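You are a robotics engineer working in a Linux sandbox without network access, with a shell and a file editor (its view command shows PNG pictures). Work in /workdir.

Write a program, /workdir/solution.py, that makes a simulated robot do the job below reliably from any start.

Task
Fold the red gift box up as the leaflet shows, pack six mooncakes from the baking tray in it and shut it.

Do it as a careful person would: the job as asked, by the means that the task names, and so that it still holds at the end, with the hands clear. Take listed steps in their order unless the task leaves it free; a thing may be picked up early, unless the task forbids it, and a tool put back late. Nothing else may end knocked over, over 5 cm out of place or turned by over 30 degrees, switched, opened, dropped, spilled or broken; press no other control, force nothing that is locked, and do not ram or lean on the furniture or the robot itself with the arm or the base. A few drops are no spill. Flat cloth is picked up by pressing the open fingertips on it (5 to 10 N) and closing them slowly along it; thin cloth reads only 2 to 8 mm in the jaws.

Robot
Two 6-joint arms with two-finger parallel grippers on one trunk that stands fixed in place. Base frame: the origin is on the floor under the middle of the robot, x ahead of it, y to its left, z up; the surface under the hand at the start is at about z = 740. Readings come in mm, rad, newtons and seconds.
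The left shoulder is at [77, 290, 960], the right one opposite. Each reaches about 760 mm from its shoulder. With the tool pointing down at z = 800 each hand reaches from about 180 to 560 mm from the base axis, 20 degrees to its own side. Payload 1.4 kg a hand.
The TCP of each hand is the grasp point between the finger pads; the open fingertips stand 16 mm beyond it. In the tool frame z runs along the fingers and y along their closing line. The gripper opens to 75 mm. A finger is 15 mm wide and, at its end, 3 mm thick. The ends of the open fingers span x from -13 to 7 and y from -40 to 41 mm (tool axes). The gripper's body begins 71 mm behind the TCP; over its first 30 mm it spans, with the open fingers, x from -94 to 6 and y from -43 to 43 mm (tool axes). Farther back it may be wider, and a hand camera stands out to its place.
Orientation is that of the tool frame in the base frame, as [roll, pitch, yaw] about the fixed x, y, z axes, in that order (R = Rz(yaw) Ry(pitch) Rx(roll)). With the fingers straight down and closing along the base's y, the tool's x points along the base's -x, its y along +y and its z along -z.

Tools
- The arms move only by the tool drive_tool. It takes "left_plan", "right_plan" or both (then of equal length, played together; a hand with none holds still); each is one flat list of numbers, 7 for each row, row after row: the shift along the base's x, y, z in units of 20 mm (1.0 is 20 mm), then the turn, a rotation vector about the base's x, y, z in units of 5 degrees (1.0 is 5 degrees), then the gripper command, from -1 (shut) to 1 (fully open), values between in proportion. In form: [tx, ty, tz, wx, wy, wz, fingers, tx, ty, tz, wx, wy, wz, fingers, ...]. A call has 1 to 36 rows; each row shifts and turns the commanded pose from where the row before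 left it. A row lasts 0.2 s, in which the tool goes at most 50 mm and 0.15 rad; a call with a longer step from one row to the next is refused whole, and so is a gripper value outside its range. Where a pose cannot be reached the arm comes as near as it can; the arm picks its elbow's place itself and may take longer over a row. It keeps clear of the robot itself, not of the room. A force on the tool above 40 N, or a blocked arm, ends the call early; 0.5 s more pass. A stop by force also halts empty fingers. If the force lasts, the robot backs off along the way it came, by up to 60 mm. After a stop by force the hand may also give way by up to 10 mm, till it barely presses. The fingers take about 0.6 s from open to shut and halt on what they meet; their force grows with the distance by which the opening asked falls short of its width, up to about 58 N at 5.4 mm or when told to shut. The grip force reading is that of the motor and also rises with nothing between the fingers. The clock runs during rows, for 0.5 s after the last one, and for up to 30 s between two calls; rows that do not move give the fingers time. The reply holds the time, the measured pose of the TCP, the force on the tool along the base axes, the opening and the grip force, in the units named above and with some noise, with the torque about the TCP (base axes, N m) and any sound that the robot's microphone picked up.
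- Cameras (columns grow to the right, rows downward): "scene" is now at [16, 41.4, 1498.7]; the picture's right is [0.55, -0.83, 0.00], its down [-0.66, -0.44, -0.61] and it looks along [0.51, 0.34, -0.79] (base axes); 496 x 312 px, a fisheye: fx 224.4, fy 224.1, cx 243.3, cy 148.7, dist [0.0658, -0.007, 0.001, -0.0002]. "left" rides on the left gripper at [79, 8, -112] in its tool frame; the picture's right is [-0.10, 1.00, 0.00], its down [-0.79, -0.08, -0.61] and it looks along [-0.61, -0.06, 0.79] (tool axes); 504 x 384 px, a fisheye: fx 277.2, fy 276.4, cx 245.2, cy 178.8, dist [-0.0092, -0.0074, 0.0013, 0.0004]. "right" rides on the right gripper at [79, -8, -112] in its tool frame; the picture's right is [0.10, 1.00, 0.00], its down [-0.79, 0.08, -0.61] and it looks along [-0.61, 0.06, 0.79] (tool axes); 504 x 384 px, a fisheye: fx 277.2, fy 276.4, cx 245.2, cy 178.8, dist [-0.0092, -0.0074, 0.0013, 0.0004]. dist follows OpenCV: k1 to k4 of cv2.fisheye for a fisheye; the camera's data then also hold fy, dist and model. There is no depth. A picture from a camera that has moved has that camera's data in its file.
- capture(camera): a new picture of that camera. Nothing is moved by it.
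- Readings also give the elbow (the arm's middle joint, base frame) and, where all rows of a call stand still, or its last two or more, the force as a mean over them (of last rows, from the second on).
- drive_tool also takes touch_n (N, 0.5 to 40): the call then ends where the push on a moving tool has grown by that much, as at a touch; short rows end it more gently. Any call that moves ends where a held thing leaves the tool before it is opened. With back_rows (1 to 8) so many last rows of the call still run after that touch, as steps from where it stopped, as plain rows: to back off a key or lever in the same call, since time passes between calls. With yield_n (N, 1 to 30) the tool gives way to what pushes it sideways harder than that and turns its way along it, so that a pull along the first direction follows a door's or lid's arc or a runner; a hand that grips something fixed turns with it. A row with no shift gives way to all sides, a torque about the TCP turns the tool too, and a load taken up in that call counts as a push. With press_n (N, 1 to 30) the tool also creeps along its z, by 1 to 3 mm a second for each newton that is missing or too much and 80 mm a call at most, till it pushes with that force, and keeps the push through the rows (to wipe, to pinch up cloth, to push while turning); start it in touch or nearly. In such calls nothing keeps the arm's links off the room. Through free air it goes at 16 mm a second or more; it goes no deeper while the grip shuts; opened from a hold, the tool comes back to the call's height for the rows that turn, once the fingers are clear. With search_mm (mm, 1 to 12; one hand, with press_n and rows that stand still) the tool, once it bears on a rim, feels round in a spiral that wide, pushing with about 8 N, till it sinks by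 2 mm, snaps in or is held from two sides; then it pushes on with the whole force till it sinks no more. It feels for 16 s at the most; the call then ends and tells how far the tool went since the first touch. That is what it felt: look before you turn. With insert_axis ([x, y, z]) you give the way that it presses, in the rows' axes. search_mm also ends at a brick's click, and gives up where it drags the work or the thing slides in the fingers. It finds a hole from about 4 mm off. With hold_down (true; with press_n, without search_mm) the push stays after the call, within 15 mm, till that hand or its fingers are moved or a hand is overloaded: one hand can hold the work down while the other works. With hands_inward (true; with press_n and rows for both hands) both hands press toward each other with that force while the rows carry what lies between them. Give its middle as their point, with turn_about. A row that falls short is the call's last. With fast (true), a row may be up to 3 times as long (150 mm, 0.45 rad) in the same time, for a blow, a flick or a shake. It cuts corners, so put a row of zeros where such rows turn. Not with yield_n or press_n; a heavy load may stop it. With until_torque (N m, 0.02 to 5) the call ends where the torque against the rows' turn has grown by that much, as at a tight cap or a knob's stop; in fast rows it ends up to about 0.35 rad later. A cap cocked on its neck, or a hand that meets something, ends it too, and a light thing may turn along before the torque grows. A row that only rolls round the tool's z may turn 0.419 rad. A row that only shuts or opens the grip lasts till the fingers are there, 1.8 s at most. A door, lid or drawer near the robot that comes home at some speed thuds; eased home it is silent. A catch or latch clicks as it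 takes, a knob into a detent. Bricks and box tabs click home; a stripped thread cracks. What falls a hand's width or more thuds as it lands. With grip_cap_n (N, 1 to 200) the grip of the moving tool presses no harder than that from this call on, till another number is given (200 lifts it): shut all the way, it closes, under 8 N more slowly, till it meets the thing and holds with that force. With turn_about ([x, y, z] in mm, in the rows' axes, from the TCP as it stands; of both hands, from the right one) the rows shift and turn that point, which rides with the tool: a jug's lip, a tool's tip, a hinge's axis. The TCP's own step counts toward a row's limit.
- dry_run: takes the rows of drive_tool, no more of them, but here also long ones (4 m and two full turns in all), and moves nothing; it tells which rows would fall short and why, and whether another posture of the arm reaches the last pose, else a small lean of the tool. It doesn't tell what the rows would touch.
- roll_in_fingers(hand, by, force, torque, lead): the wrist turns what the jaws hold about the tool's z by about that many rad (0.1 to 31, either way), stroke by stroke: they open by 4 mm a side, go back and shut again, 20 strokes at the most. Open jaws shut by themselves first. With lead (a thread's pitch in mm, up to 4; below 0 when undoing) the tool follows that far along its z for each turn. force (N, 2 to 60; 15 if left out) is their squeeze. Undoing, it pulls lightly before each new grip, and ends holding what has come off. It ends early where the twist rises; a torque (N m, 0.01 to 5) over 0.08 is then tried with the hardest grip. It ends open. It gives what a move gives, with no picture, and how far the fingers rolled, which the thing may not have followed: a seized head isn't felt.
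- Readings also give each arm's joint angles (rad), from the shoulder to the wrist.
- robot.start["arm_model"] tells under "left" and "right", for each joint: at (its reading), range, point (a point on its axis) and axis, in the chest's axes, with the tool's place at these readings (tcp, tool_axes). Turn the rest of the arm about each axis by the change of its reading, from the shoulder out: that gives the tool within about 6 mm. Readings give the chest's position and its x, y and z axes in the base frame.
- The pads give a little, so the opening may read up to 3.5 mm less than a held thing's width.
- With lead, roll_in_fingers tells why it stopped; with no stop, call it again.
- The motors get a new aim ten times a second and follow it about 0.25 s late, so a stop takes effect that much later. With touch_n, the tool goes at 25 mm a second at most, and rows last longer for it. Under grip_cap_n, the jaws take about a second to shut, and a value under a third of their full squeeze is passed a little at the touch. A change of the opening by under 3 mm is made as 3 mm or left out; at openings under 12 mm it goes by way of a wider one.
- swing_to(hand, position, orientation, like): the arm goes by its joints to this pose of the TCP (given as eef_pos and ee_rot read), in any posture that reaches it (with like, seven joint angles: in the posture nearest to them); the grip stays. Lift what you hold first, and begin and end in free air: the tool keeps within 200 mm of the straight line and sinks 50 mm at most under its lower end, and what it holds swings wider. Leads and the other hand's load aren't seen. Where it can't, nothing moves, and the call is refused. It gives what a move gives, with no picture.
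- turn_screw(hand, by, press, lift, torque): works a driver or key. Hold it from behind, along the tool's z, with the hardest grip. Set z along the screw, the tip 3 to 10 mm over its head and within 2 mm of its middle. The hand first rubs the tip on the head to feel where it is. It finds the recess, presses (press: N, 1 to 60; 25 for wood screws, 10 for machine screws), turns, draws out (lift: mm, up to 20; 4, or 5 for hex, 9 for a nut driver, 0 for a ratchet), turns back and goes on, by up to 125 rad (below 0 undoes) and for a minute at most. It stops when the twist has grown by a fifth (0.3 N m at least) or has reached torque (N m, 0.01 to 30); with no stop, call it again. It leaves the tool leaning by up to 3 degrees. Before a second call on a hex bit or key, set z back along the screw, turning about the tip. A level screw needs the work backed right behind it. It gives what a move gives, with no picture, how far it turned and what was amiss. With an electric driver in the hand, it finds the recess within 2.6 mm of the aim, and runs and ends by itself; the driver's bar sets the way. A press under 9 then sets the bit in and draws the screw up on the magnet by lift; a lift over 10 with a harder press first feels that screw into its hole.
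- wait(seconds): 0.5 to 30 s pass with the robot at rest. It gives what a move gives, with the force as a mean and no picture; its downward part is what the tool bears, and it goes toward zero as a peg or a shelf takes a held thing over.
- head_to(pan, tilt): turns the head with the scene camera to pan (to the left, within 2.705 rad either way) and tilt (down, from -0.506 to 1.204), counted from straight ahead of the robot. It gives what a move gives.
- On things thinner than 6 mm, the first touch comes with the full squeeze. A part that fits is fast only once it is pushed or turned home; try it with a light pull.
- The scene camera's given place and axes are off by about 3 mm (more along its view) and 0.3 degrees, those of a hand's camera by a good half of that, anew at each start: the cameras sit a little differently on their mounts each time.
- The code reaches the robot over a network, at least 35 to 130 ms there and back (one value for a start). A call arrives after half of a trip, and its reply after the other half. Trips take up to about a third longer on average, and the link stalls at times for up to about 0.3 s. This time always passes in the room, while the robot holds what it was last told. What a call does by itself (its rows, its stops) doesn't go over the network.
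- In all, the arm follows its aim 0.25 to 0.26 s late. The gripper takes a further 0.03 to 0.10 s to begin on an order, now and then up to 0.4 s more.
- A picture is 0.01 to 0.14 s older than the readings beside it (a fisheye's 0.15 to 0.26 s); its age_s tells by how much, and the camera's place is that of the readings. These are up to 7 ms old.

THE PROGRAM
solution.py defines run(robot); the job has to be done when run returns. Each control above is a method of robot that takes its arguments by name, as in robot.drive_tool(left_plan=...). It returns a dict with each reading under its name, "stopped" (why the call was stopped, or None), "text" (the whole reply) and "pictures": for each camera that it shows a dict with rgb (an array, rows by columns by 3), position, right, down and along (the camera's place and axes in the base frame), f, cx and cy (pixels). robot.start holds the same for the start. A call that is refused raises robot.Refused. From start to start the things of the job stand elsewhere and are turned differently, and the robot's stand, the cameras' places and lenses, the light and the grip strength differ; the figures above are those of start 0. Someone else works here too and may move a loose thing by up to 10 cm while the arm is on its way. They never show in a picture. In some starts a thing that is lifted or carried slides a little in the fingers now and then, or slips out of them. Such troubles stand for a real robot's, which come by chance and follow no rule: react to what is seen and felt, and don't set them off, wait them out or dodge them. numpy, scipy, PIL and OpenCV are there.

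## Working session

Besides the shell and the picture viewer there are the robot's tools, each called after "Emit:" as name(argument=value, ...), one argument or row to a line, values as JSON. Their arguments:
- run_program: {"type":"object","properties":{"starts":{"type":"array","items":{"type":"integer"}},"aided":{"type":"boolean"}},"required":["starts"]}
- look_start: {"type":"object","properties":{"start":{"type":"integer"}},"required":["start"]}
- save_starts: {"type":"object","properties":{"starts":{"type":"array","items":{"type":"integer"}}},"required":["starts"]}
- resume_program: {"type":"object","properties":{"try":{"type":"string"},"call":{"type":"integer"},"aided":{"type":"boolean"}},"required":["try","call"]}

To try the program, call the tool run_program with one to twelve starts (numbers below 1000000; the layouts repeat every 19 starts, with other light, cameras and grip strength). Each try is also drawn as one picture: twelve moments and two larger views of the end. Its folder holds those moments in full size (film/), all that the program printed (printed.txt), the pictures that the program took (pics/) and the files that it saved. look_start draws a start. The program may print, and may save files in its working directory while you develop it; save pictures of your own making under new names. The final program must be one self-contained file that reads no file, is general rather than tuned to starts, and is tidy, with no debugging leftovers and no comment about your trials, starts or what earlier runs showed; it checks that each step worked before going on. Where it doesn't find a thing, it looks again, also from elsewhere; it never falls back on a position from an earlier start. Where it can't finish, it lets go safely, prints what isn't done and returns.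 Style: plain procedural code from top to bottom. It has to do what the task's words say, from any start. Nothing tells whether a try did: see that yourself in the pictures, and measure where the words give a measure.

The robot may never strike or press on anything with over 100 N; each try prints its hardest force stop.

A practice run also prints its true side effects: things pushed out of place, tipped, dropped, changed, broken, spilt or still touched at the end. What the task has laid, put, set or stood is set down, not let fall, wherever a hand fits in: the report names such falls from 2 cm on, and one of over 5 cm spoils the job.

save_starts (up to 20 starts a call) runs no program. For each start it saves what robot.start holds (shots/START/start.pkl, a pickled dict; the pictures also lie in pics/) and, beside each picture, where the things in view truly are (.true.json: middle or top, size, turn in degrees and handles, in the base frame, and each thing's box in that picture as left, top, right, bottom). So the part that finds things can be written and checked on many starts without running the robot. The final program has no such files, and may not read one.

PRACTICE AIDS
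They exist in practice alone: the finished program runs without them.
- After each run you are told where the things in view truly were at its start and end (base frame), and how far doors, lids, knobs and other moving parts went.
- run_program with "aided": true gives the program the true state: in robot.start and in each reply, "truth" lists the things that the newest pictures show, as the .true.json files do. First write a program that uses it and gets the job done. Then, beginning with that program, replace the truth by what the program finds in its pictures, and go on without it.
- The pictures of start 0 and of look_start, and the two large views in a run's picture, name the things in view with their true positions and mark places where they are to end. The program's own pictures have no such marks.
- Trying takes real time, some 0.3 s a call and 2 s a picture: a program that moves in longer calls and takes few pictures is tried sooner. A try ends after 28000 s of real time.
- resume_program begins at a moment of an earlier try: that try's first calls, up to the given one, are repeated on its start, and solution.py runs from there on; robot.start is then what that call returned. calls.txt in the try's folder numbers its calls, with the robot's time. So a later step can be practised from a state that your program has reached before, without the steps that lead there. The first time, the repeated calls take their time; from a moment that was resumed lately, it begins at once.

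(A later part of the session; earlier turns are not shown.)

```bash
cd /workdir/src; wc -l p*.py dev.py; cat build.sh; cat p5_plan.py
```

```text
   246 p1_base.py
   144 p2_belief.py
   149 p3_move.py
   477 p4_vision.py
   285 p5_plan.py
   501 p6_strokes.py
   404 p7_steps.py
   250 p8_top.py
    78 dev.py
  2534 total
#!/bin/bash
cd /workdir/src; cat p1_base.py p2_belief.py p3_move.py p4_vision.py $( ls p[5-8]_*.py 2>/dev/null ) dev.py "$@" > ../solution.py; python3 -m py_compile ../solution.py

# ---------------------------------------------------------------- planning

def hand_spheres():
    """The shut gripper as spheres in the tool frame: centre, radius, and the finger (1, -1, 0) each belongs to."""
    spheres = []
    for z, count in ((15, 2), (9, 2), (2, 3), (-5, 3), (-13, 3), (-23, 4), (-35, 4), (-50, 4)):
        r = np.interp(z, (-50, -13, 15), (11, 3.5, 1))
        for x in np.linspace(np.interp(z, (-50, -13, 15), (-62, -28, -6)) + r, 6 - r, count):
            spheres += [(x, s * r, z, r, s) for s in (1, -1)]
    spheres += [(x, y, -78, 17, 0) for x in (-79, -56, -32, -9) for y in (-28, 0, 28)]
    spheres += [(x, y, z, 5, 0) for x in (-90, 2) for y in (-39, 39) for z in (-67, -90)]
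    spheres += [(-44, 0, -125, 38, 0), (81, 0, -117, 28, 0), (45, 0, -122, 14, 0), (15, 0, -127, 12, 0)]
    spheres = np.array(spheres, float)
    return spheres[:, :3], spheres[:, 3], spheres[:, 4]


HAND_CENTRES, HAND_RADII, FINGER = hand_spheres()
RADII = np.r_[HAND_RADII, 38, 37, 35, 42, [47.0] * 12]
FINGER_ENDS = 34
ROOM_WANTED, ROOM_NEEDED = 14.0, 2.0


def block(place, size, cylinder=False):
    """An obstacle: the inverse of its middle's pose, half its size, and whether it is round."""
    return inverse(place), np.array(size) / 2, cylinder


def cake_block(foot, width):
    return block(pose(place=foot + CAKE_HEIGHT / 2 * Z), (width, width, CAKE_HEIGHT), True)


BODY = [block(pose(place=(29, 0, 850)), (300, 900, 24)), block(pose(place=(0, 0, 1000)), (200, 160, 1400))]
PANEL_BLOCKS = [(pose(place=(*(p.outline.min(0) + p.outline.max(0)) / 2, CARD / 2)), (*np.ptp(p.outline, axis=0), CARD))
                for p in PANELS.values()]


def box_blocks(angles):
    """The panels and the packed cakes as obstacles, with these changes to the box as it is believed."""
    key = (*np.round(shape_with(angles), 1), *S.packed)
    if key not in S.blocks:
        places = placed_panels(key[BOX], key[BENDS])
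        S.blocks[key] = [block(place @ middle, size) for place, (middle, size) in zip(places, PANEL_BLOCKS)]
        S.blocks[key] += [cake_block(carry(places[0], (*spot, CARD)), CAKE_WIDTH - 4) for spot in S.packed]
    return S.blocks[key]


def arm_spheres(hand, tools, gaps):
    """For each tool pose, the centres of the spheres that make up gripper and arm; the upper arm's come last."""
    arm = S.arm[hand]
    q = np.radians(joints_for(arm, tools))[:, :, None]
    local = HAND_CENTRES + np.multiply.outer(np.broadcast_to(gaps, len(tools)), FINGER / 2)[..., None] * Y
    gripper = local @ tools[:, :3, :3].transpose(0, 2, 1) + tools[:, None, :3, 3]
    out = np.cos(q[:, 0]) * X - arm.side * np.sin(q[:, 0]) * Y
    pitch = q[:, 1:4].sum(1)
    wrist = tools[:, :3, 3] - HAND * tools[:, :3, 2] - HAND_SIDE * tools[:, :3, 0]
    cuff = wrist - WRIST * (np.sin(pitch) * out + np.cos(pitch) * Z)
    shoulder = arm.base + SHOULDER * out
    elbow = shoulder + UPPER_ARM * (np.sin(q[:, 1]) * out + np.cos(q[:, 1]) * Z)
    crank = elbow + CRANK * (np.sin(q[:, 1] + q[:, 2]) * Z - np.cos(q[:, 1] + q[:, 2]) * out)
    outward = np.sin(pitch) * Z - np.cos(pitch) * out
    motor = [wrist + 69 * outward, 0.3 * wrist + 0.7 * cuff + 37 * outward]
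    links = [motor, np.linspace(wrist, cuff, 3)[:2], np.linspace(cuff, crank, 6), np.linspace(elbow, shoulder, 6)]
    return np.concatenate([gripper, np.concatenate(links).transpose(1, 0, 2)], 1)


def distances(centres, blocks, radii=RADII):
    """From each sphere, by default those of an arm, to each obstacle."""
    places, halves, cylinders = (np.array(a) for a in zip(*blocks))
    local = (centres @ places[:, :3, :3].reshape(-1, 3).T).reshape(*centres.shape[:-1], len(blocks), 3) + places[:, :3, 3]
    local[..., cylinders, :2] = np.linalg.norm(local[..., cylinders, :2], axis=-1, keepdims=True) * (1, 0)
    return np.linalg.norm(np.maximum(np.abs(local) - halves, 0), axis=-1) - radii[:, None]


def apart(first, second, radii=(RADII, RADII)):
    """The least distance between two sets of spheres, for each pose."""
    square = (first ** 2).sum(-1)[..., None] + (second ** 2).sum(-1)[..., None, :] - 2 * first @ np.swapaxes(second, -1, -2)
    return (np.sqrt(np.maximum(square, 0)) - radii[0][:, None] - radii[1]).min((-2, -1))


def room_from_robot(centres):
    """How far an arm stays from the robot's body, and its gripper from its own upper arm."""
    count = len(HAND_RADII)
    return np.minimum(distances(centres, BODY)[:, :-3].min((1, 2)), apart(centres[:, :count], centres[:, -6:], (HAND_RADII, RADII[-6:])))


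def room_from_things(centres, angles, touched):
    """How far an arm stays from the table and all on it.  The fingers' ends are free to touch the named things."""
    names = ["table", *PANELS, *["packed cake"] * len(S.packed), *S.things]
    blocks = [block(pose(place=(0, 0, TABLE - 500)), (4000, 4000, 1000)), *box_blocks(angles), *S.things.values()]
    gaps = distances(centres, blocks)
    near = [name in touched for name in names]
    gaps[..., :FINGER_ENDS, near] = np.inf
    gaps[..., :np.count_nonzero(FINGER), near] += 8
    return gaps.min((1, 2))


def cramped(changes):
    """A penalty for the box, with these changes, touching the things round it or leaving the table."""
    shape = shape_with(changes)
    places = placed_panels(shape[BOX], shape[BENDS])
    if any(cv2.pointPolygonTest(S.table, tuple(corner[:2]), False) < 0 for corner in carry(places[0], CUBE * (60, 75, 0))):
        return np.inf
    points = rim_points(places)
    things = [thing for name, thing in S.things.items() if name not in S.cakes or not in_box(S.cakes[name])]
    return np.maximum(1 - distances(points, BODY + things, np.zeros(1)).min(1) / 10, 0).sum()


def in_box(foot):
    return np.all(np.abs(carry(inverse(box_pose()), foot)[:2]) < (70, 95))


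def note_table():
    """All that is known of the table is that it reaches wherever things lie at the start."""
    points = [rim_points(placed_panels(S.mean[BOX], S.mean[BENDS]))]
    points += [carry(inverse(place), 0.9 * half * CUBE) for place, half, _ in S.things.values()]
    S.table = cv2.convexHull(np.vstack(points)[:, :2].astype(np.float32))


def arm_now(hand):
    """An arm's spheres where it is, and where it is told to be."""
    return [arm_spheres(hand, tool[None], S.now[hand + "_finger_gap"]) for tool in (tool_pose(hand), S.aim[hand])]


def review(hand, path, touched):
    """Rate a path: its penalty for tight spots, and the arm's spheres along it, as they are and as they are aimed."""
    arm = S.arm[hand]
    q = joints_for(arm, np.array([p.tool for p in path]))
    spare = slack(arm, q).min()
    if spare < 5 or np.abs(np.diff(q, axis=0)).max() > 60:
        return None
    room, real = np.inf, []
    for last, point in zip(path[:1] + path, path):
        step = difference(point.tool, last.tool)
        shares = np.linspace(1, 0, int(np.linalg.norm(step * (1, 1, 1, 2, 2, 2)) / 16) + 1, endpoint=False)
        real.append(arm_spheres(hand, np.array([nudged(last.tool, t * step) for t in shares]), point.width))
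        room = min(room, room_from_things(real[-1][:None if point.angles == last.angles else 1], point.angles, touched).min())
        if room < ROOM_NEEDED:
            return None
    real = np.concatenate(real)
    aims = np.array([aim_for(hand, joints, 0, p.push) for joints, p in zip(q, path)])
    aimed = arm_spheres(hand, aims, [p.width for p in path])
    spare = min(spare, slack(arm, joints_for(arm, aims)).min() + 3.5)
    room = min(room, room_from_robot(real).min() - 5, room_from_robot(aimed).min() - 8)
    if spare < 5 or room < ROOM_NEEDED:
        return None
    return SimpleNamespace(penalty=1.5 * max(ROOM_WANTED - room, 0) + max(14 - spare, 0), spheres=(real, aimed), path=path)


def crowding(first, second):
    """The penalty for two arms coming close, each given as it is and as it is aimed."""
    room = min(apart(a, b).min() for a, b in zip(first, second))
    return np.inf if room < 8 else max(25 - room, 0)


def other(hand):
    return HANDS[1 - HANDS.index(hand)]


def choose(choices, touched, holds=None):
    """The best of the choices (cost, function that gives a path), for either hand.  With holds, choices of the same
    kind for the other hand, also the best hold that leaves room for it.  Returns cost, hand, stroke and hold.
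    After setbacks, other choices than the best get their chance."""
    S.blocks, best, held = {}, (np.inf, None, None, None), {}
    holds = holds and sorted(holds, key=lambda choice: choice[0])
    resting = {hand: [arm_spheres(hand, RESTS[hand][None], 75)] * 2 for hand in HANDS}
    chance = np.random.default_rng(S.setbacks)
    choices = [(cost + chance.uniform(0, 8 * max(S.setbacks - 1, 0)), stroke) for cost, stroke in choices]
    for cost, stroke in sorted(choices, key=lambda choice: choice[0]):
        if cost >= best[0] - 4:
            break
        path = stroke()
        for hand in HANDS:
            work = review(hand, path, touched)
            if work and not holds:
                best = min(best, (cost + work.penalty + crowding(work.spheres, resting[other(hand)]), hand, stroke, None), key=lambda b: b[0])
            for i, (hold_cost, hold) in enumerate(holds if work and holds else ()):
                total = cost + work.penalty + hold_cost
                if total >= best[0] - 2:
                    break
                if (hand, i) not in held:
                    held[hand, i] = review(other(hand), hold(), HELD)
                if held[hand, i] and total + held[hand, i].penalty < best[0]:
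                    pressing = [spheres[-1:] for spheres in held[hand, i].spheres]
                    total += held[hand, i].penalty + crowding(work.spheres, pressing)
                    if total < best[0] and all(room_from_things(pressing[0], p.angles, HELD) > 4 for p in path):
                        best = (total, hand, stroke, hold)
    return best


LEANS = [(0, 0)] + [(lean, way) for lean in (10, 20, 30, 40, 50) for way in np.arange(0, 360, 600 / lean)]
ROTATIONS = np.array([turn(turn(Z, way)[0], lean) @ turn(Z, spin) @ DOWN for lean, way in LEANS for spin in range(0, 360, 20)])
TURNS = np.degrees(np.arccos(np.clip((np.einsum("aij,bij->ab", ROTATIONS, ROTATIONS) - 1) / 2, -1, 1)))
JOINT_WEIGHTS = np.array([1, 1, 1, 0.5, 0.5, 0.4])


def fitting(hand, point, touched):
    """Of a waypoint's many orientations, those that a hand can take: their index, own cost, cost of tightness,
    the gripper's middle and the weighted joint angles."""
    q = joints_for(S.arm[hand], point.tool)
    spare, own = slack(S.arm[hand], q), point.cost + (1 + point.tool[:, 2, 2]) * 25
    index = np.flatnonzero((spare > 7) & (own < 45))
    centres = arm_spheres(hand, point.tool[index], point.width)
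    room = np.minimum(room_from_things(centres, point.angles, touched), room_from_robot(centres) - 12)
    tight = np.maximum(ROOM_WANTED - room, 0) ** 2 / 2 + np.maximum(16 - spare[index], 0) ** 2 / 3
    facts = index, own[index], tight, centres[:, :len(HAND_RADII)].mean(1), q[index] * JOINT_WEIGHTS
    return [fact[room > ROOM_NEEDED + 1] for fact in facts]


def steered(stroke, touched):
    """Choices for a stroke that may take another orientation at each waypoint: for either hand the cheapest sequence
    of orientations, found by dynamic programming, and such as keep the hand more to its own side."""
    points, choices = stroke(repeat(ROTATIONS)), []
    whim = (ROTATIONS * np.random.default_rng(S.setbacks).normal(size=(3, 3))).sum((1, 2)) * 3 * max(S.setbacks - 1, 0)
    for hand in HANDS:
        side, stages = S.arm[hand].side * Y, [fitting(hand, point, touched) for point in points]
        for aside in (0 * X, side, side + X, side - X) if all(len(stage[0]) for stage in stages) else ():
            total, trail, last, joints = np.zeros(len(stages[0][0])), [], stages[0][0], stages[0][4]
            for index, own, tight, middle, q in stages:
                ways = total[:, None] + np.where(TURNS[np.ix_(last, index)] < 27, (cdist(joints, q) / 5) ** 2, np.inf)
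                total, last, joints = ways.min(0) + own + whim[index] + tight - 0.5 * middle @ aside, index, q
                trail.append(ways.argmin(0))
            pick, rots, cost = total.argmin(), [], 0
            for (index, own, *_), back in zip(stages[::-1], trail[::-1]):
                rots, cost, pick = [ROTATIONS[index[pick]]] + rots, cost + own[pick] / len(stages), back[pick]
            if np.isfinite(total.min()):
                choices.append((cost, partial(stroke, rots)))
    return choices


def route(hand, tool, gap):
    """Waypoints through free air from where the hand is to a pose: straight by the joints, or by a detour."""
    arm, neighbour = S.arm[hand], arm_now(other(hand))
    start, end = joints_for(arm, tool_pose(hand)), joints_for(arm, tool)

    def room(q):
        centres = arm_spheres(hand, np.array([chain(arm, joints)[0] for joints in q]), max(gap, S.gap[hand]))
        return np.min([room_from_things(centres, {}, ()), room_from_robot(centres), *(apart(centres, n) - 5 for n in neighbour)])
    needed = min(25, room([start, end]) - 3)
    chance = np.random.default_rng(0)
    for spread in np.linspace(0, 40, 300):
        vias = np.linspace(start, end, 4) + spread * np.outer((0, 1, 1, 0), chance.normal(size=6) - 0.6 * np.eye(6)[1])
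        q = np.vstack([np.linspace(a, b, int(np.abs((b - a) * JOINT_WEIGHTS).max() / 3) + 2)[1:] for a, b in zip(vias, vias[1:])])
        if slack(arm, q).min() > min(3, slack(arm, start) - 1) and room(q) > needed:
            return [step_to(chain(arm, joints)[0], gap, speed=220) for joints in q[::-1][::3][::-1]]
    raise Interrupted(f"the {hand} hand finds no free way")


def travel(hand, tool, gap):
    S.holding.discard(hand)
    if not go(hand, *route(hand, tool, gap), step_to(tool, gap), grip_cap_n=200):
        raise Interrupted(f"the {hand} hand was stopped on its way")


def press_to(hand, point, fix):
    """Go to a waypoint whose force is only a guess.  The force and the aim are corrected, in fix, until the fingertip
    neither lags nor strays.  Tells whether it has come near."""
    way = unit(point.push)
    for _ in range(3):
        if not go(hand, step_to(shifted(point.tool, fix.offset), point.gap, fix.gain * point.push, point.speed, point.angles)):
            return False
        pushing, idle = (carry(aim_for(hand, read_joints(hand), 0, share * fix.gain * point.push), TIP * Z) for share in (1, 0))
        error = tip_error(hand, point)
        ahead, astray = error @ way, error - (error @ way) * way
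        fix.gain = np.clip(fix.gain * np.clip(1 - 0.8 * ahead / max((pushing - idle) @ way, 6), 0.7, 1.35), 0.4, 1.8)
        fix.offset = np.clip(fix.offset - (fix.offset @ way) * way - 0.6 * astray, -9, 9)
        if ahead > -4.5 and np.linalg.norm(astray) < 7:
            break
    return ahead > -20


def follow(hand, path):
    """Run along a path and do what its waypoints ask for on arrival.  Where that tells more of the box's place, the
    rest of the path goes with it.  Tells whether all of it was done."""
    fix, batch, origin = SimpleNamespace(gain=0.85, offset=np.zeros(3)), [], inverse(box_pose())
    for point, after in zip(path, path[1:] + [None]):
        point = SimpleNamespace(**{**vars(point), "tool": box_pose() @ origin @ point.tool})
        batch.append(point)
        if S.stepwise == 1 and not (point.then or point.guessed) and len(path) > 5: point.then = lambda hand: True  #D
        if point.then or point.guessed or not after or after.guessed:
            arrived = press_to(hand, point, fix) if point.guessed else go(hand, *batch)
            if not arrived or (point.then and point.then(hand) is False):
                return False
            batch = []
    return True
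```

```bash
cd /workdir/src; cat p6_strokes.py
```

```text
# ---------------------------------------------------------------- strokes

RESTS = {"left": pose(turn(Z, 25) @ DOWN, (280, 410, 1000)), "right": pose(turn(Z, -5) @ DOWN, (300, -320, 1000))}
SIDES = {"left": 1, "right": -1}
HELD = ("table", *[name for name in PANELS if "ear" not in name])
STIFFNESS = 1.1      # N mm that it takes to fold 1 mm of crease
CREASE_LENGTHS = {"side": 147, "ear": 46, "front": 203, "top": 198, "inner": 198, "back": 203, "lid": 194, "flap": 184, "wing": 131}


def moment(crease):
    return STIFFNESS * CREASE_LENGTHS[crease.split()[-1]]


def pointing(along, closing):
    """The tool's orientation with its fingers along one direction, closing as nearly as can be along another."""
    z = unit(along)
    x = unit(np.cross(closing, z))
    return np.column_stack([x, np.cross(z, x), z])


def on_box(rot, point, place, gap, push=(0, 0, 0), **more):
    """A waypoint given in the box frame: this point of the tool is to be at that place.  rot may be an array of them."""
    box, tool = box_pose(), np.tile(np.eye(4), (*rot.shape[:-2], 1, 1))
    tool[..., :3, :3], tool[..., :3, 3] = rot, place - rot @ point
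    return step_to(box @ tool, gap, np.array(push, float) @ box[:3, :3].T, **more)


def backed_off(point, by, speed=140):
    """A waypoint in free air, shifted from another."""
    return step_to(shifted(point.tool, by), point.gap, speed=speed, angles=point.angles)


def lowest_corner(rot, y):
    """The point of a fingertip's edge, this far from the tool's middle, that is nearest to the table."""
    return np.array([-6 * np.clip(8 * rot[2, 0], -1, 1), y, TIP])


def panel_at(panel, angles):
    return panel_poses({**bends(), **angles})[panel]


def lever(crease, angles, place):
    """How a place of the box moves as a crease bends, in mm for each rad."""
    frame = panel_at(crease, angles)
    return np.cross(frame[:3, :3] @ PANELS[crease].axis, place - carry(frame, PANELS[crease].pivot))


def hold_path(spot, rot, force, brace, flattened):
    """Press a panel onto the table with the shut fingers, which may flatten some creases."""
    def at(z, push=(0, 0, 0), **more):
        return on_box(rot, lowest_corner(rot, 0), np.r_[spot, z], 0, push, angles=flattened, **more)
    return [at(100), at(12, speed=60 if flattened else 100), at(CARD, speed=30), at(CARD, -3 * Z, speed=12),
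            at(CARD, -force * Z, speed=60), at(CARD, np.r_[brace, -force], speed=60)]


FLOOR_SPOTS = [(u, v) for u in (-42, 0, 42) for v in (-66, 0, 66)]


def holds(force, best, brace=(0, 0), spots=FLOOR_SPOTS, **flattened):
    """Ways to hold the box down, near the best spot if there is room."""
    leans = [(0, 0)] + [(lean, way) for lean in (14, 28, 40) for way in range(0, 360, 45)]
    return [(np.hypot(u - best[0], v - best[1]) / 12 + (lean / 12) ** 2,
             partial(hold_path, (u, v), turn(turn(Z, way)[0], lean) @ turn(Z, spin) @ DOWN, force, brace, flattened))
            for u, v in spots for lean, way in leans for spin in range(0, 360, 45)]


def in_wall(wall, spot):
    """The middle of an upright wall's thickness at a spot of the blank.  The front wall is double."""
    return carry(panel_at(wall, {wall: 90}), np.r_[spot, CARD / 2 + 3.5 * (wall == "front")])


def wall_grips(walls, pitches):
    """Ways to pinch one of these upright walls from above: cost, wall, spot and the tool's orientation."""
    grips = []
    for wall in walls:
        s = SIDES.get(wall.split()[0], 0)
        spots, across = ([(u, s * 118) for u in (-35, -10, 15, 35)], Y) if s else ([(-94, v) for v in (-60, -20, 20, 60)], X)
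        grips += [((pitch / 18) ** 2, wall, spot, turn(across, pitch) @ pointing(-Z, flip * across)) for spot in spots for pitch in pitches for flip in (1, -1)]
    return grips


def standing_walls():
    angles = bends()
    return [name + " side" for name in SIDES if angles[name + " side"] > 60] + ["front"] * int(angles["front"] > 78)


def clamp_path(wall, spot, rot, force):
    """Pinch a standing wall, which sets it upright, and press the box onto the table by it."""
    place = in_wall(wall, spot)

    def at(gap, back=0, push=(0, 0, 0), **more):
        return on_box(rot, (TIP + back) * Z, place, gap, push, **more)
    return [at(50, 85), at(50, speed=70, then=pinch), at(0), at(0, 0, -force * Z, speed=60, angles={wall: 90})]


def clamps(force):
    """Ways to hold the box by a wall; best by one that leans outward."""
    return [(cost + np.clip(bends()[wall] - 74, 0, 10), partial(clamp_path, wall, spot, rot, force))
            for cost, wall, spot, rot in wall_grips(standing_walls(), range(-36, 37, 12))]


def lift_path(u, rot):
    """Start the left side's crease: the pad of one finger slides along the table against the blank's right rim and
    takes it up by friction, so that the blank tilts about the crease."""
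    gap, grip, top, rest, down, hinge = 34, 7, 40, 10, -6 * Z, PANELS["left side"]
    pad, rim = lowest_corner(rot, -np.sign(rot[1, 1]) * gap / 2), np.array([u, -151.2, 0])
    pull = 1.8 * moment("left side") / (hinge.pivot - rim)[1]

    def at(place, push=(0, 0, 0), along=0, **more):
        return on_box(turn(X, -along) @ rot, pad, place, gap, push, **more)

    def raised(angle, share):
        bend = about(hinge.pivot, X, -angle)
        push = bend[:3, :3] @ (0, grip, share * pull)
        return at(carry(bend, rim), push, 0.85 * max(angle - 8, 0), speed=40 + 1.5 * angle, angles=tipped("left side", angle))
    outside = rim - 6 * Y
    path = [at(outside + 70 * Z), at(outside + 9 * Z, speed=100), at(outside - Z, speed=25),
            at(outside, down, speed=40, then=partial(rests_on, level=0)),
            at(rim, down + 3 * Y, speed=25), at(rim, down + (grip + 1) * Y, speed=40)]
    path += [raised(angle, min(angle / 10, 1)) for angle in (0, 3, 8, 16, 24, 32, top)]
    path[-1].then = partial(keep_still, seconds=1)
    path += [raised(angle, 0) for angle in np.linspace(top, rest, 4)[1:]]
    loose = backed_off(path[-1], -14 * box_pose()[:3, 1], 40)
    return path + [loose, backed_off(loose, 60 * Z)]


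def tipped(crease, angle, raised=0):
    """What changes when the box tips up about a crease whose panel stays on the table."""
    hinge = PANELS[crease]
    middle = carry(box_pose() @ about(hinge.pivot, hinge.axis, -angle), np.zeros(3)) + raised * Z
    return {crease: angle, **dict(zip(("roll", "pitch", "x", "y", "z"), (*(-angle * hinge.axis[:2]), *middle)))}


def tilt_path(crease, wall, spot, rot, top, held=False):
    """Start a crease with the table's help: pinch a side wall hard and tip the box up about the crease.  If the
    crease's panel is held down, the hand need not make the whole turn."""
    hinge, place = PANELS[crease], in_wall(wall, spot)

    def at(angle, gap, back=0, **more):
        bend, raised = about(hinge.pivot, hinge.axis, -angle), 0 if held else min(angle / 4, 5)
        changes, leaning = {**tipped(crease, angle, raised), wall: 90}, turn(hinge.axis, -angle * (0.7 if held else 1))
        return on_box(leaning @ rot, (TIP + back) * Z, carry(bend, place) + raised * Z, gap, angles=changes, **more)
    path = [at(0, 44, 90), at(0, 44, speed=70, then=pinch)]
    path += [at(angle, 0, speed=70) for angle in np.linspace(0, top, 6)[1:]]
    path[-1].then = partial(keep_still, seconds=3)
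    path += [at(angle, 0, speed=70) for angle in np.linspace(top, 0, 5)[1:]]
    path += [at(0, 44), at(0, 44, 75)]
    path[-1].angles = {crease: 0.55 * (top - 20)}
    return path


def contact(crease, panel, angles, rim, inward, rot, overlap, finger=0):
    """Where a fingertip must be to bear on a panel's outer face, reaching over a place of its rim, and the force that
    folds the crease from there.  A finger that stands steeper than the panel bears on the rim with its flank."""
    def part(vectors, direction, least):
        return np.maximum(vectors @ direction, least)[..., None]
    frame = panel_at(panel, angles)
    edge, normal, across, along = carry(frame, np.r_[rim, 0]), frame[:3, 2], frame[:3, :3] @ inward, rot[..., 2]
    steep = part(along, -normal, 0)
    way = np.where(steep, along, across)
    tip = edge + way * np.minimum(overlap / np.hypot(steep, part(way, across, 0.4)), (edge[2] - 1.5) / part(way, -Z, 0.01))
    press = unit(normal * part(along, across, 0.05) + across * steep)
    used = FINGER * finger >= abs(finger) if finger else FINGER != 0
    points = (HAND_CENTRES[used] - TIP * Z) @ np.swapaxes(rot, -1, -2) + (tip - edge)[..., None, :]
    depths = [(points @ d + HAND_RADII[used]) / part(press, d, 0.01) for d in (normal, across)]
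    tip = tip - press * np.minimum(*depths).max(-1, keepdims=True)
    push = unit(press + 0.35 * normal)
    arm = (lever(crease, angles, np.where(steep, edge, tip)) * push).sum(-1, keepdims=True)
    return tip, push * np.minimum(moment(crease) / np.maximum(arm, 1), 9)


def overhang(rot, normal):
    """By how much the shut fingers, 29 mm up, stand out beyond their tips in a direction."""
    reach = (normal @ rot) @ HAND_CENTRES.T + HAND_RADII
    return reach[..., HAND_CENTRES[:, 2] == -13].max(-1) - reach[..., HAND_CENTRES[:, 2] == 15].max(-1)


def sweep_path(crease, rim, inward, pushes, by_tip, fixed, rots):
    """Fold a crease by pushing its panel with the shut fingers, then let it spring back.  Each push is given by how far
    the fingers reach over the rim, early and late, the angles that it goes to and springs back to, its number of steps, and the seconds
    that it is held.  Each waypoint has its own orientation.  by_tip asks that the fingers' flanks stay off the rim."""
    rots, start, path = iter(rots), bends()[crease], []

    def at(angle, share=1, away=0, up=0, **more):
        rot, angles = next(rots), {**fixed, crease: angle}
        tip, push = contact(crease, crease, angles, rim, inward, rot, np.interp(angle, (15, 60), overlap))
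        tip = tip - away * unit(push * (1, 1, 0.2))
        tip[..., 2] = np.maximum(tip[..., 2], 1 + 6 * abs(rot[..., 2, 0])) + up
        normal = panel_at(crease, angles)[:3, 2]
        askew = np.degrees(np.maximum(np.arccos(np.clip(unit(push) @ normal, -1, 1)), 0.85 * np.arcsin(np.clip(overhang(rot, normal) / 36, 0, 1))))
        cost = np.max(share) * (np.maximum(overhang(rot, normal) + 3, 0) / 1.8 if by_tip else askew / 10) ** 2
        return on_box(rot, TIP * Z, tip, 0, share * push, angles=angles, cost=cost, **more)
    for overlap, top, rest, steps, seconds in pushes:
        path += [at(start, 0, 13, up, speed=140) for up in (80, 45, 10) if not path]
        path += [at(start, 0, 13, speed=40, then=got_there), at(start, np.array([0.5, 0.5, 0]), speed=40)]
        path += [at(angle, speed=70, guessed=True) for angle in np.linspace(start, top, steps + 1)[1:]]
        path += [at(top, guessed=True, then=partial(keep_still, seconds=seconds))] if seconds else []
        path += [at(angle, 0, speed=90) for angle in np.linspace(top, rest, steps // 2 + 1)[1:-1]] + [at(rest, 0, 13, speed=90)]
        start = rest
    return path + [at(start, 0, 13, up, speed=140) for up in (35, 70)]


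def keep_still(hand, seconds):
    if seconds:
        act("wait", seconds=seconds)
        log('wait', tstr())  #D


LOCKED = {"front": 90, "top": 84, "inner": 96, "left side": 90, "right side": 90, "left front ear": 90, "right front ear": 90}


def lock_path(v, rot):
    """Raise the front wall and fold its top over with the leading finger, while the other comes to stand behind the
    wall.  Then roll the inner wall down over the ears and press the double wall home."""
    finger = np.sign(rot[0, 1])
    front, top, inner = start = [max(bends()[name], 0) for name in ("front", "top", "inner")]

    def at(front, top, inner, share=1, away=0, **more):
        angles, fold = {"front": front, "top": top, "inner": inner}, top + inner
        crease = "front" if front < 90 or top <= start[1] else "top"
        tip, push = contact(crease, "inner", angles, (-179, v), X, rot, np.interp(front, (25, 70), (24, 19)), finger)
        gap, upright = np.interp(fold, (15, 75), (14, 62)), np.interp(fold, (45, 75), (0, 2.5)) * X
        return on_box(rot, np.array([0, finger * gap / 2, TIP]), tip - away * unit(push), gap, share * (push + upright), angles=angles, speed=60, **more)
    first = at(*start, 0, 14)
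    path = [backed_off(first, -60 * first.tool[:3, 2]), first, at(*start, 0.4)]
    path += [at(angle, top, inner, guessed=True) for angle in np.linspace(front, 90, int(abs(90 - front) / 16) + 2)[1:]]
    path += [at(90, angle, inner, guessed=True) for angle in range(15, 76, 15) if angle > top + 5]
    path[-1].then = partial(roll_down, rot=rot)
    return path + slide_path(v, rot) + press_path(v, rot)[1:]


def roll_down(hand, rot):
    """Press the inner wall down with the leading finger, from wherever that bears on it, harder and harder.  The other
    finger closes in to keep the wall upright.  If the inner wall lies on the ears, ease off so that it comes free."""
    def leading(gap):
        return np.array([0, np.sign(rot[0, 1]) * gap / 2, TIP])

    def press(z, gap, down):
        return go(hand, on_box(rot, leading(gap), np.array([u + 2, v, z]), gap, (2.5, 0, -down), speed=50))

    def height():
        return tip_in_box(hand)[2]
    u, v, _ = carry(inverse(box_pose()) @ tool_pose(hand), leading(S.now[hand + "_finger_gap"]))
    for most in (13, 15, 17):
        if not any(press(45, 62, down) and height() < 49 for down in (6.5, 9, 11.5)):
            return False
        if press(44, 38, 7) and any(press(36, 38, down) and height() < 34 for down in (most - 4, most - 2, most)):
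            return set_opening(hand, 27)
        if not (press(45, 62, 4) and press(62, 62, 2)):
            return False
    return False


def slide_path(v, rot):
    """Slide down astride the rolled wall, and squeeze it."""
    path = [on_box(rot, TIP * Z, np.array([-66.5, v, z]), 27, -11 * Z, speed=40, angles={**LOCKED, "inner": 60}) for z in (30, 12)]
    path[-1].then = squeeze_home
    return path


def press_path(v, rot):
    """Squeeze the double wall so that its tabs stand over their slots, draw them in by sliding down it, and press on
    its top so that they click."""
    def at(z, gap, down=0, **more):
        return on_box(rot, TIP * Z, np.array([-73, v, z]), gap, -down * Z, angles=LOCKED, **more)
    path = [at(100, 40), at(25, 26, speed=60, then=partial(squeeze, force=13)), at(8, 0, 24, speed=50), at(8, 0, speed=60),
            at(8, 26, speed=60), at(68, 26, then=partial(set_opening, gap=4))]
    return path + [at(54, 4, speed=30), at(54, 4, 20, speed=50, then=partial(keep_still, seconds=0.5)), at(54, 4), at(85, 4)]


def squeeze_home(hand):
    """Squeeze the double wall, off the floor, until its two layers meet; between squeezes the fingers slide deeper."""
    goal, last = S.goal[hand], np.inf
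    for more in (3, 6, 9, 9):
        if tip_in_box(hand)[2] < 12 and not go(hand, step_to(shifted(goal.tool, 3 * Z), speed=60)):
            return False
        squeeze(hand)
        gap = S.now[hand + "_finger_gap"]
        if gap < 10.5 or 13.5 > gap > last - 0.7:
            box_may_have_moved(5)
            learn(lambda: tip_in_box(hand)[0] + 73, 1.5)
            return set_opening(hand, 22)
        last = gap
        if not (set_opening(hand, gap + 9) and go(hand, step_to(goal.tool, push=goal.push - more * Z))):
            return False
    return False


def set_opening(hand, gap):
    S.holding.discard(hand)
    return send({hand: [(S.aim[hand], gap)] * 3}, grip_cap_n=200)


def squeeze(hand, force=200):
    """Shut the fingers with this force where the hand is."""
    shut = send({hand: [(S.aim[hand], 0)] * 7}, grip_cap_n=force)
    S.holding.add(hand)
    return shut


def pinch(hand, force=200):
    """Shut the fingers on a panel, and tell whether nothing thicker is between them."""
    return squeeze(hand, force) and S.now[hand + "_finger_gap"] < 16


def twist_path(crease, panel, spot, rot, course, hold, opening, slip=0):
    """Pinch a panel at a spot and carry it through a course of a crease's angles, then back to where it will rest.
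    rot is the tool's orientation as it would be on the flat blank.  With slip, the pinch is light, and the panel makes
    that share of its turn between the fingers."""
    grasp, rest = pose(rot, np.r_[spot, CARD / 2] - TIP * rot[:, 2]), max(0.55 * (course[-1] - 12), bends()[crease])
    axis = (box_pose() @ panel_at(crease, {}))[:3, :3] @ PANELS[crease].axis

    def at(angle, gap, back=0, **more):
        tool = nudged(box_pose() @ panel_at(panel, {crease: angle}) @ grasp, np.r_[0, 0, 0, -slip * (angle - course[0]) * axis])
        return step_to(shifted(tool, -back * tool[:3, 2]), gap, angles={crease: angle}, **more)
    path = [at(course[0], opening, 70), at(course[0], opening, speed=70, then=partial(pinch, force=9 if slip else 200))]
    path += [at(angle, 0) for angle in course[1:]]
    path[-1].then = partial(keep_still, seconds=hold)
    return path + [at(angle, 0) for angle in np.linspace(course[-1], rest, 6)[1:]] + [at(rest, 30), at(rest, 30, 60)]


def at_place(place):
    """The changes that put the box at an x, y and yaw."""
    return dict(zip(("x", "y", "yaw"), place))


def on_the_way(target, share):
    return at_place(box_place() * (1 - share) + share * np.array(target))


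def drag_path(rot, way):
    """Slide the flat blank along a way, with both open fingertips pressing on its floor.  They slip as they go."""
    start = box_pose() @ pose(rot, CARD * Z - rot @ lowest_corner(rot, 0))
    friction = 3.5 * unit(way)

    def at(share, up=0, push=(0, 0, 0), **more):
        changes = on_the_way(box_place() + way, share)
        return step_to(shifted(start, (1.4 * share - 0.2) * way + up * Z), 70, push, angles=changes, **more)
    path = [at(0, 95), at(0, 10), at(0, speed=30), at(0, 0, -3 * Z, speed=12), at(0, 0, -9 * Z, speed=60)]
    path += [at(share, 0, friction - 9 * Z, speed=60) for share in (0.25, 0.5, 0.75, 1)]
    return path + [at(1, 0, -9 * Z), at(1, speed=60), at(1, 20, speed=60), at(1, 95)]


BLANK_MIDDLE, BLANK_RADIUS = 55 * X, 145


def shoved(rim, inward, angle):
    """How the flat blank moves as a push on its rim turns it: about a point beyond its middle."""
    return about(BLANK_MIDDLE + BLANK_RADIUS ** 2 / np.cross(rim - BLANK_MIDDLE, inward)[2] * np.cross(Z, inward), Z, angle)


def shoved_place(rim, inward, angle):
    return np.r_[(box_pose() @ shoved(rim, inward, angle))[:2, 3], box_place()[2] + angle]


def shove_path(rim, inward, rot, angle):
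    """Turn the flat blank: the shut fingers slide along the table and push its cut edge."""
    def at(share, away=2, up=0, down=0, along=0, **more):
        motion = shoved(rim, inward, share * angle)
        return on_box(motion[:3, :3] @ rot, lowest_corner(rot, 0), carry(motion, rim - away * inward) + up * Z, 0,
                      along * motion[:3, :3] @ inward - down * Z, angles=at_place(shoved_place(rim, inward, share * angle)), **more)
    path = [at(0, 9, 80), at(0, 9, 9, speed=100), at(0, 9, -1, speed=25), at(0, 9, down=5, speed=40)]
    path += [at(share, down=5, along=3, speed=50) for share in np.linspace(0, 1, 5)]
    return path + [at(1, down=5), at(1, 3, speed=60), at(1, 9, 10, speed=60), at(1, 9, 80)]


def shift_path(wall, spot, rot, target):
    """Slide the box to another pose (x, y, yaw), pinching a standing wall at this spot; rot is the tool's in the wall's frame."""
    grasp = panel_at(wall, {}) @ pose(rot, np.r_[spot, CARD / 2] - TIP * rot[:, 2])

    def at(share, gap, back=0, **more):
        changes = on_the_way(target, share)
        return step_to(box_pose(shape_with(changes)[BOX]) @ grasp @ pose(place=-back * Z), gap, angles=changes, **more)
    path = [at(0, 44, 90), at(0, 44, speed=70, then=partial(pinch, force=15))]
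    return path + [at(share, 0, speed=60) for share in (0.25, 0.5, 0.75, 1)] + [at(1, 44), at(1, 44, 80)]


CAKE_GRIP = 2.0      # N that hold a cake without a dent
SLOTS, WAYSIDE = [(-26, 57), (34, 57), (-26, -57), (34, 0), (34, -57), (-26, 0)], (18, 0)


def over_cake(rot, foot, gap, up=0, **more):
    """A waypoint with the fingers round a cake that stands on this point (base frame), or so far above that."""
    tool = np.tile(np.eye(4), (*rot.shape[:-2], 1, 1))
    tool[..., :3, :3], tool[..., :3, 3] = rot, foot + (15 + up) * Z - 10 * rot[..., 2]
    return step_to(tool, gap, **more)


def cake_path(name, slot, first, second):
    """Take a cake with the first orientation and set it into a slot of the box with the second."""
    start, end = S.cakes[name], carry(box_pose(), (*slot, CARD))
    swing, way, carried = to_rotvec(second @ first.T), np.linalg.norm(end - start), partial(over_cake, gap=None, held=CAKE_WIDTH)
    path = [over_cake(first, start, 72, 75), over_cake(first, start, 66, 32, speed=80, then=settle),
            over_cake(first, start, 66, speed=50, then=take_cake), carried(first, start, up=38, speed=70)]
    for t in np.linspace(0, 1, 7)[1:]:
        foot = start + t * (end - start)
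        outside = np.max(np.abs(carry(inverse(box_pose()), foot)[:2]) - (80, 103))
        path.append(carried(from_rotvec(t * swing) @ first, foot, up=38 if outside > 35 + way / 6 else 64, speed=130))
    return path + [carried(second, end, up=60), carried(second, end, up=30, speed=60), carried(second, end, speed=35, then=release_cake),
                   over_cake(second, end, 55, 30, speed=60, held=0), over_cake(second, end, 55, 80)]


def take_cake(hand):
    """Close gently on a cake, and tell whether it is between the fingers."""
    if set_opening(hand, 54) and squeeze(hand, CAKE_GRIP) and holds_cake(hand):
        return True
    open_gently(hand, 62)
    return False


def holds_cake(hand):
    return hand in S.holding and 40 < S.now[hand + "_finger_gap"] < 52


def open_gently(hand, gap):
    """Open the fingers, keeping the limit on their force until they are open."""
    S.holding.discard(hand)
    return send({hand: [(S.aim[hand], gap)] * 5})


def release_cake(hand):
    settle(hand)
    return holds_cake(hand) and open_gently(hand, 55)


PROPPED = 63      # the lid's angle at which the back wall is propped


def handed_over(start):
    """The lid's angle at which one hand takes it from the other."""
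    return max(34, start[1] + 8)


def swing_path(v, start, rots):
    """Hook the flap, and pull the back wall upright and the lid over.  The last two waypoints let go."""
    rots, (back, lid, flap) = iter(rots), start

    def at(crease, angles, share=1, away=0, up=0, **more):
        rot, angles = next(rots), dict(zip(("back", "lid", "flap"), angles))
        tip, push = contact(crease, "flap", angles, (311, v), -X, rot, 16)
        cost = (np.maximum(overhang(rot, panel_at("flap", angles)[:3, 2]) + 3, 0) / (1.8 if angles["lid"] > 25 else 7)) ** 2
        return on_box(rot, TIP * Z, tip - away * unit(push * (1, 1, 0.2)) + up * Z, 0, share * push, angles=angles, cost=cost, **more)
    path = [at("back", start, 0, 14, up, speed=speed) for up, speed in ((70, 140), (35, 140), (0, 70))]
    path += [at("back", (back + t * (90 - back), lid + 6 * t, flap + 8 * t), t, speed=70, guessed=t > 0) for t in np.linspace(0, 1, 6)]
    path += [at("lid", (90, angle, flap + 8), speed=70, guessed=True) for angle in np.linspace(lid + 6, handed_over(start), 3)[1:]]
    return path + [at("lid", (90, handed_over(start) + 4, flap + 8), 0, up=up) for up in (22, 50)]


def tuck_path(v, rot, start):
    """Take the lid over with one finger on the flap and lower it.  With the back wall propped, after the sixth
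    waypoint, that finger pushes the flap in behind the front wall while the other keeps the lid down and presses it home."""
    finger, spot, rest = -np.sign(rot[0, 1]), np.array([293, v, 0]), start[2]
    across, rising = -finger * rot[:, 1], panel_at("lid", {"back": 90, "lid": 70})
    gap = (carry(panel_at("flap", {"back": 90, "lid": 70, "flap": 110}), spot) - rising[:3, 3]) @ rising[:3, 2] / -(across @ rising[:3, 2])
    corner = lowest_corner(rot, finger * gap / 2)

    def at(lid, flap, share=1, by=(0, 0, 0), **more):
        angles = {"back": 90, "lid": lid, "flap": flap}
        place = carry(panel_at("flap", angles), spot)
        arms = [lever(name, angles, place) for name in ("lid", "flap")]
        push = np.linalg.solve([*arms, Y], [moment("lid") * (1.3 if lid <= PROPPED else 1.6), moment("flap") * min((flap - rest) / 65, 0.8), 0])
        return on_box(rot, corner, place + by, gap, share * push, angles=angles, **more)

    def on_top(u, z, lid, down=0, **more):
        angles = {"back": 90, "lid": lid, "flap": 100 if lid < 90 else 92}
        return on_box(rot, corner * (1, -1, 1), np.array([u, v, z]), gap, -down * Z, angles=angles, **more)
    first = np.clip(bends()["lid"], handed_over(start), PROPPED - 4)
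    path = [at(first, rest + 8, 0, (0, 0, up), speed=speed) for up, speed in ((55, 140), (15, 90))]
    path += [at(lid, rest + 8, speed=60, guessed=True) for lid in np.linspace(first + 4, PROPPED, 4)]
    path += [at(lid, flap, speed=70, guessed=True) for lid, flap in ((64, 108), (68, 118), (73, 118), (78, 116))]
    return path + [on_top(-58, 76, 80, 3, speed=40), on_top(-58, 52, 90, 4, speed=40),
                   on_top(-58, 52, 90, 7, speed=40, then=partial(keep_still, seconds=4)), on_top(-58, 52, 90), on_top(-64, 100, 90, speed=60)]


def pat_path(v, rot):
    """Press the shut lid down near its front edge."""
    def at(z, down=0, **more):
        return on_box(rot, lowest_corner(rot, 0), np.array([-55, v, z]), 0, -down * Z, angles={"back": 90, "lid": 90}, **more)

    def lid_is_down(hand):
        keep_still(hand, 3)
        return bool(tip_in_box(hand)[2] < 60)
    return [at(135), at(80), at(52, speed=30), at(52, 8, speed=40, then=lid_is_down), at(52), at(115, speed=60)]


def prop_path(v, rot, rest):
    """Stand the open fingers firmly on the table, so that their straight edges touch the back wall's top from behind."""
    rise = rot[:, 2] * 46 / rot[2, 2]
    place = np.array([78.5 - rise[0], v - rise[1], 30 * abs(rot[2, 1])])

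    def at(back, z, push=(0, 0, 0), **more):
        return on_box(rot, np.array([6, 0, TIP]), place + (back, 0, z), 60, push, angles={"back": 90, "lid": PROPPED, "flap": rest + 8}, **more)
    return [at(30, 75), at(12, 25), at(4, 10, speed=60), at(-2, 4, speed=30), at(-2, 0, speed=30),
            at(-2, 0, -3 * Z, speed=12), at(-2, 0, -18 * Z, speed=60)]


def props(v, rest):
    """Ways to prop the back wall."""
    return [(abs(aside) / 6 + (lean / 6) ** 2 + (roll / 6) ** 2, partial(prop_path, v + aside, turn(Y, -lean) @ turn(X, roll) @ DOWN, rest))
            for aside in (0, -15, 15) for lean in (2, 8, 14) for roll in (0, -10, 10, -20, 20)]
```

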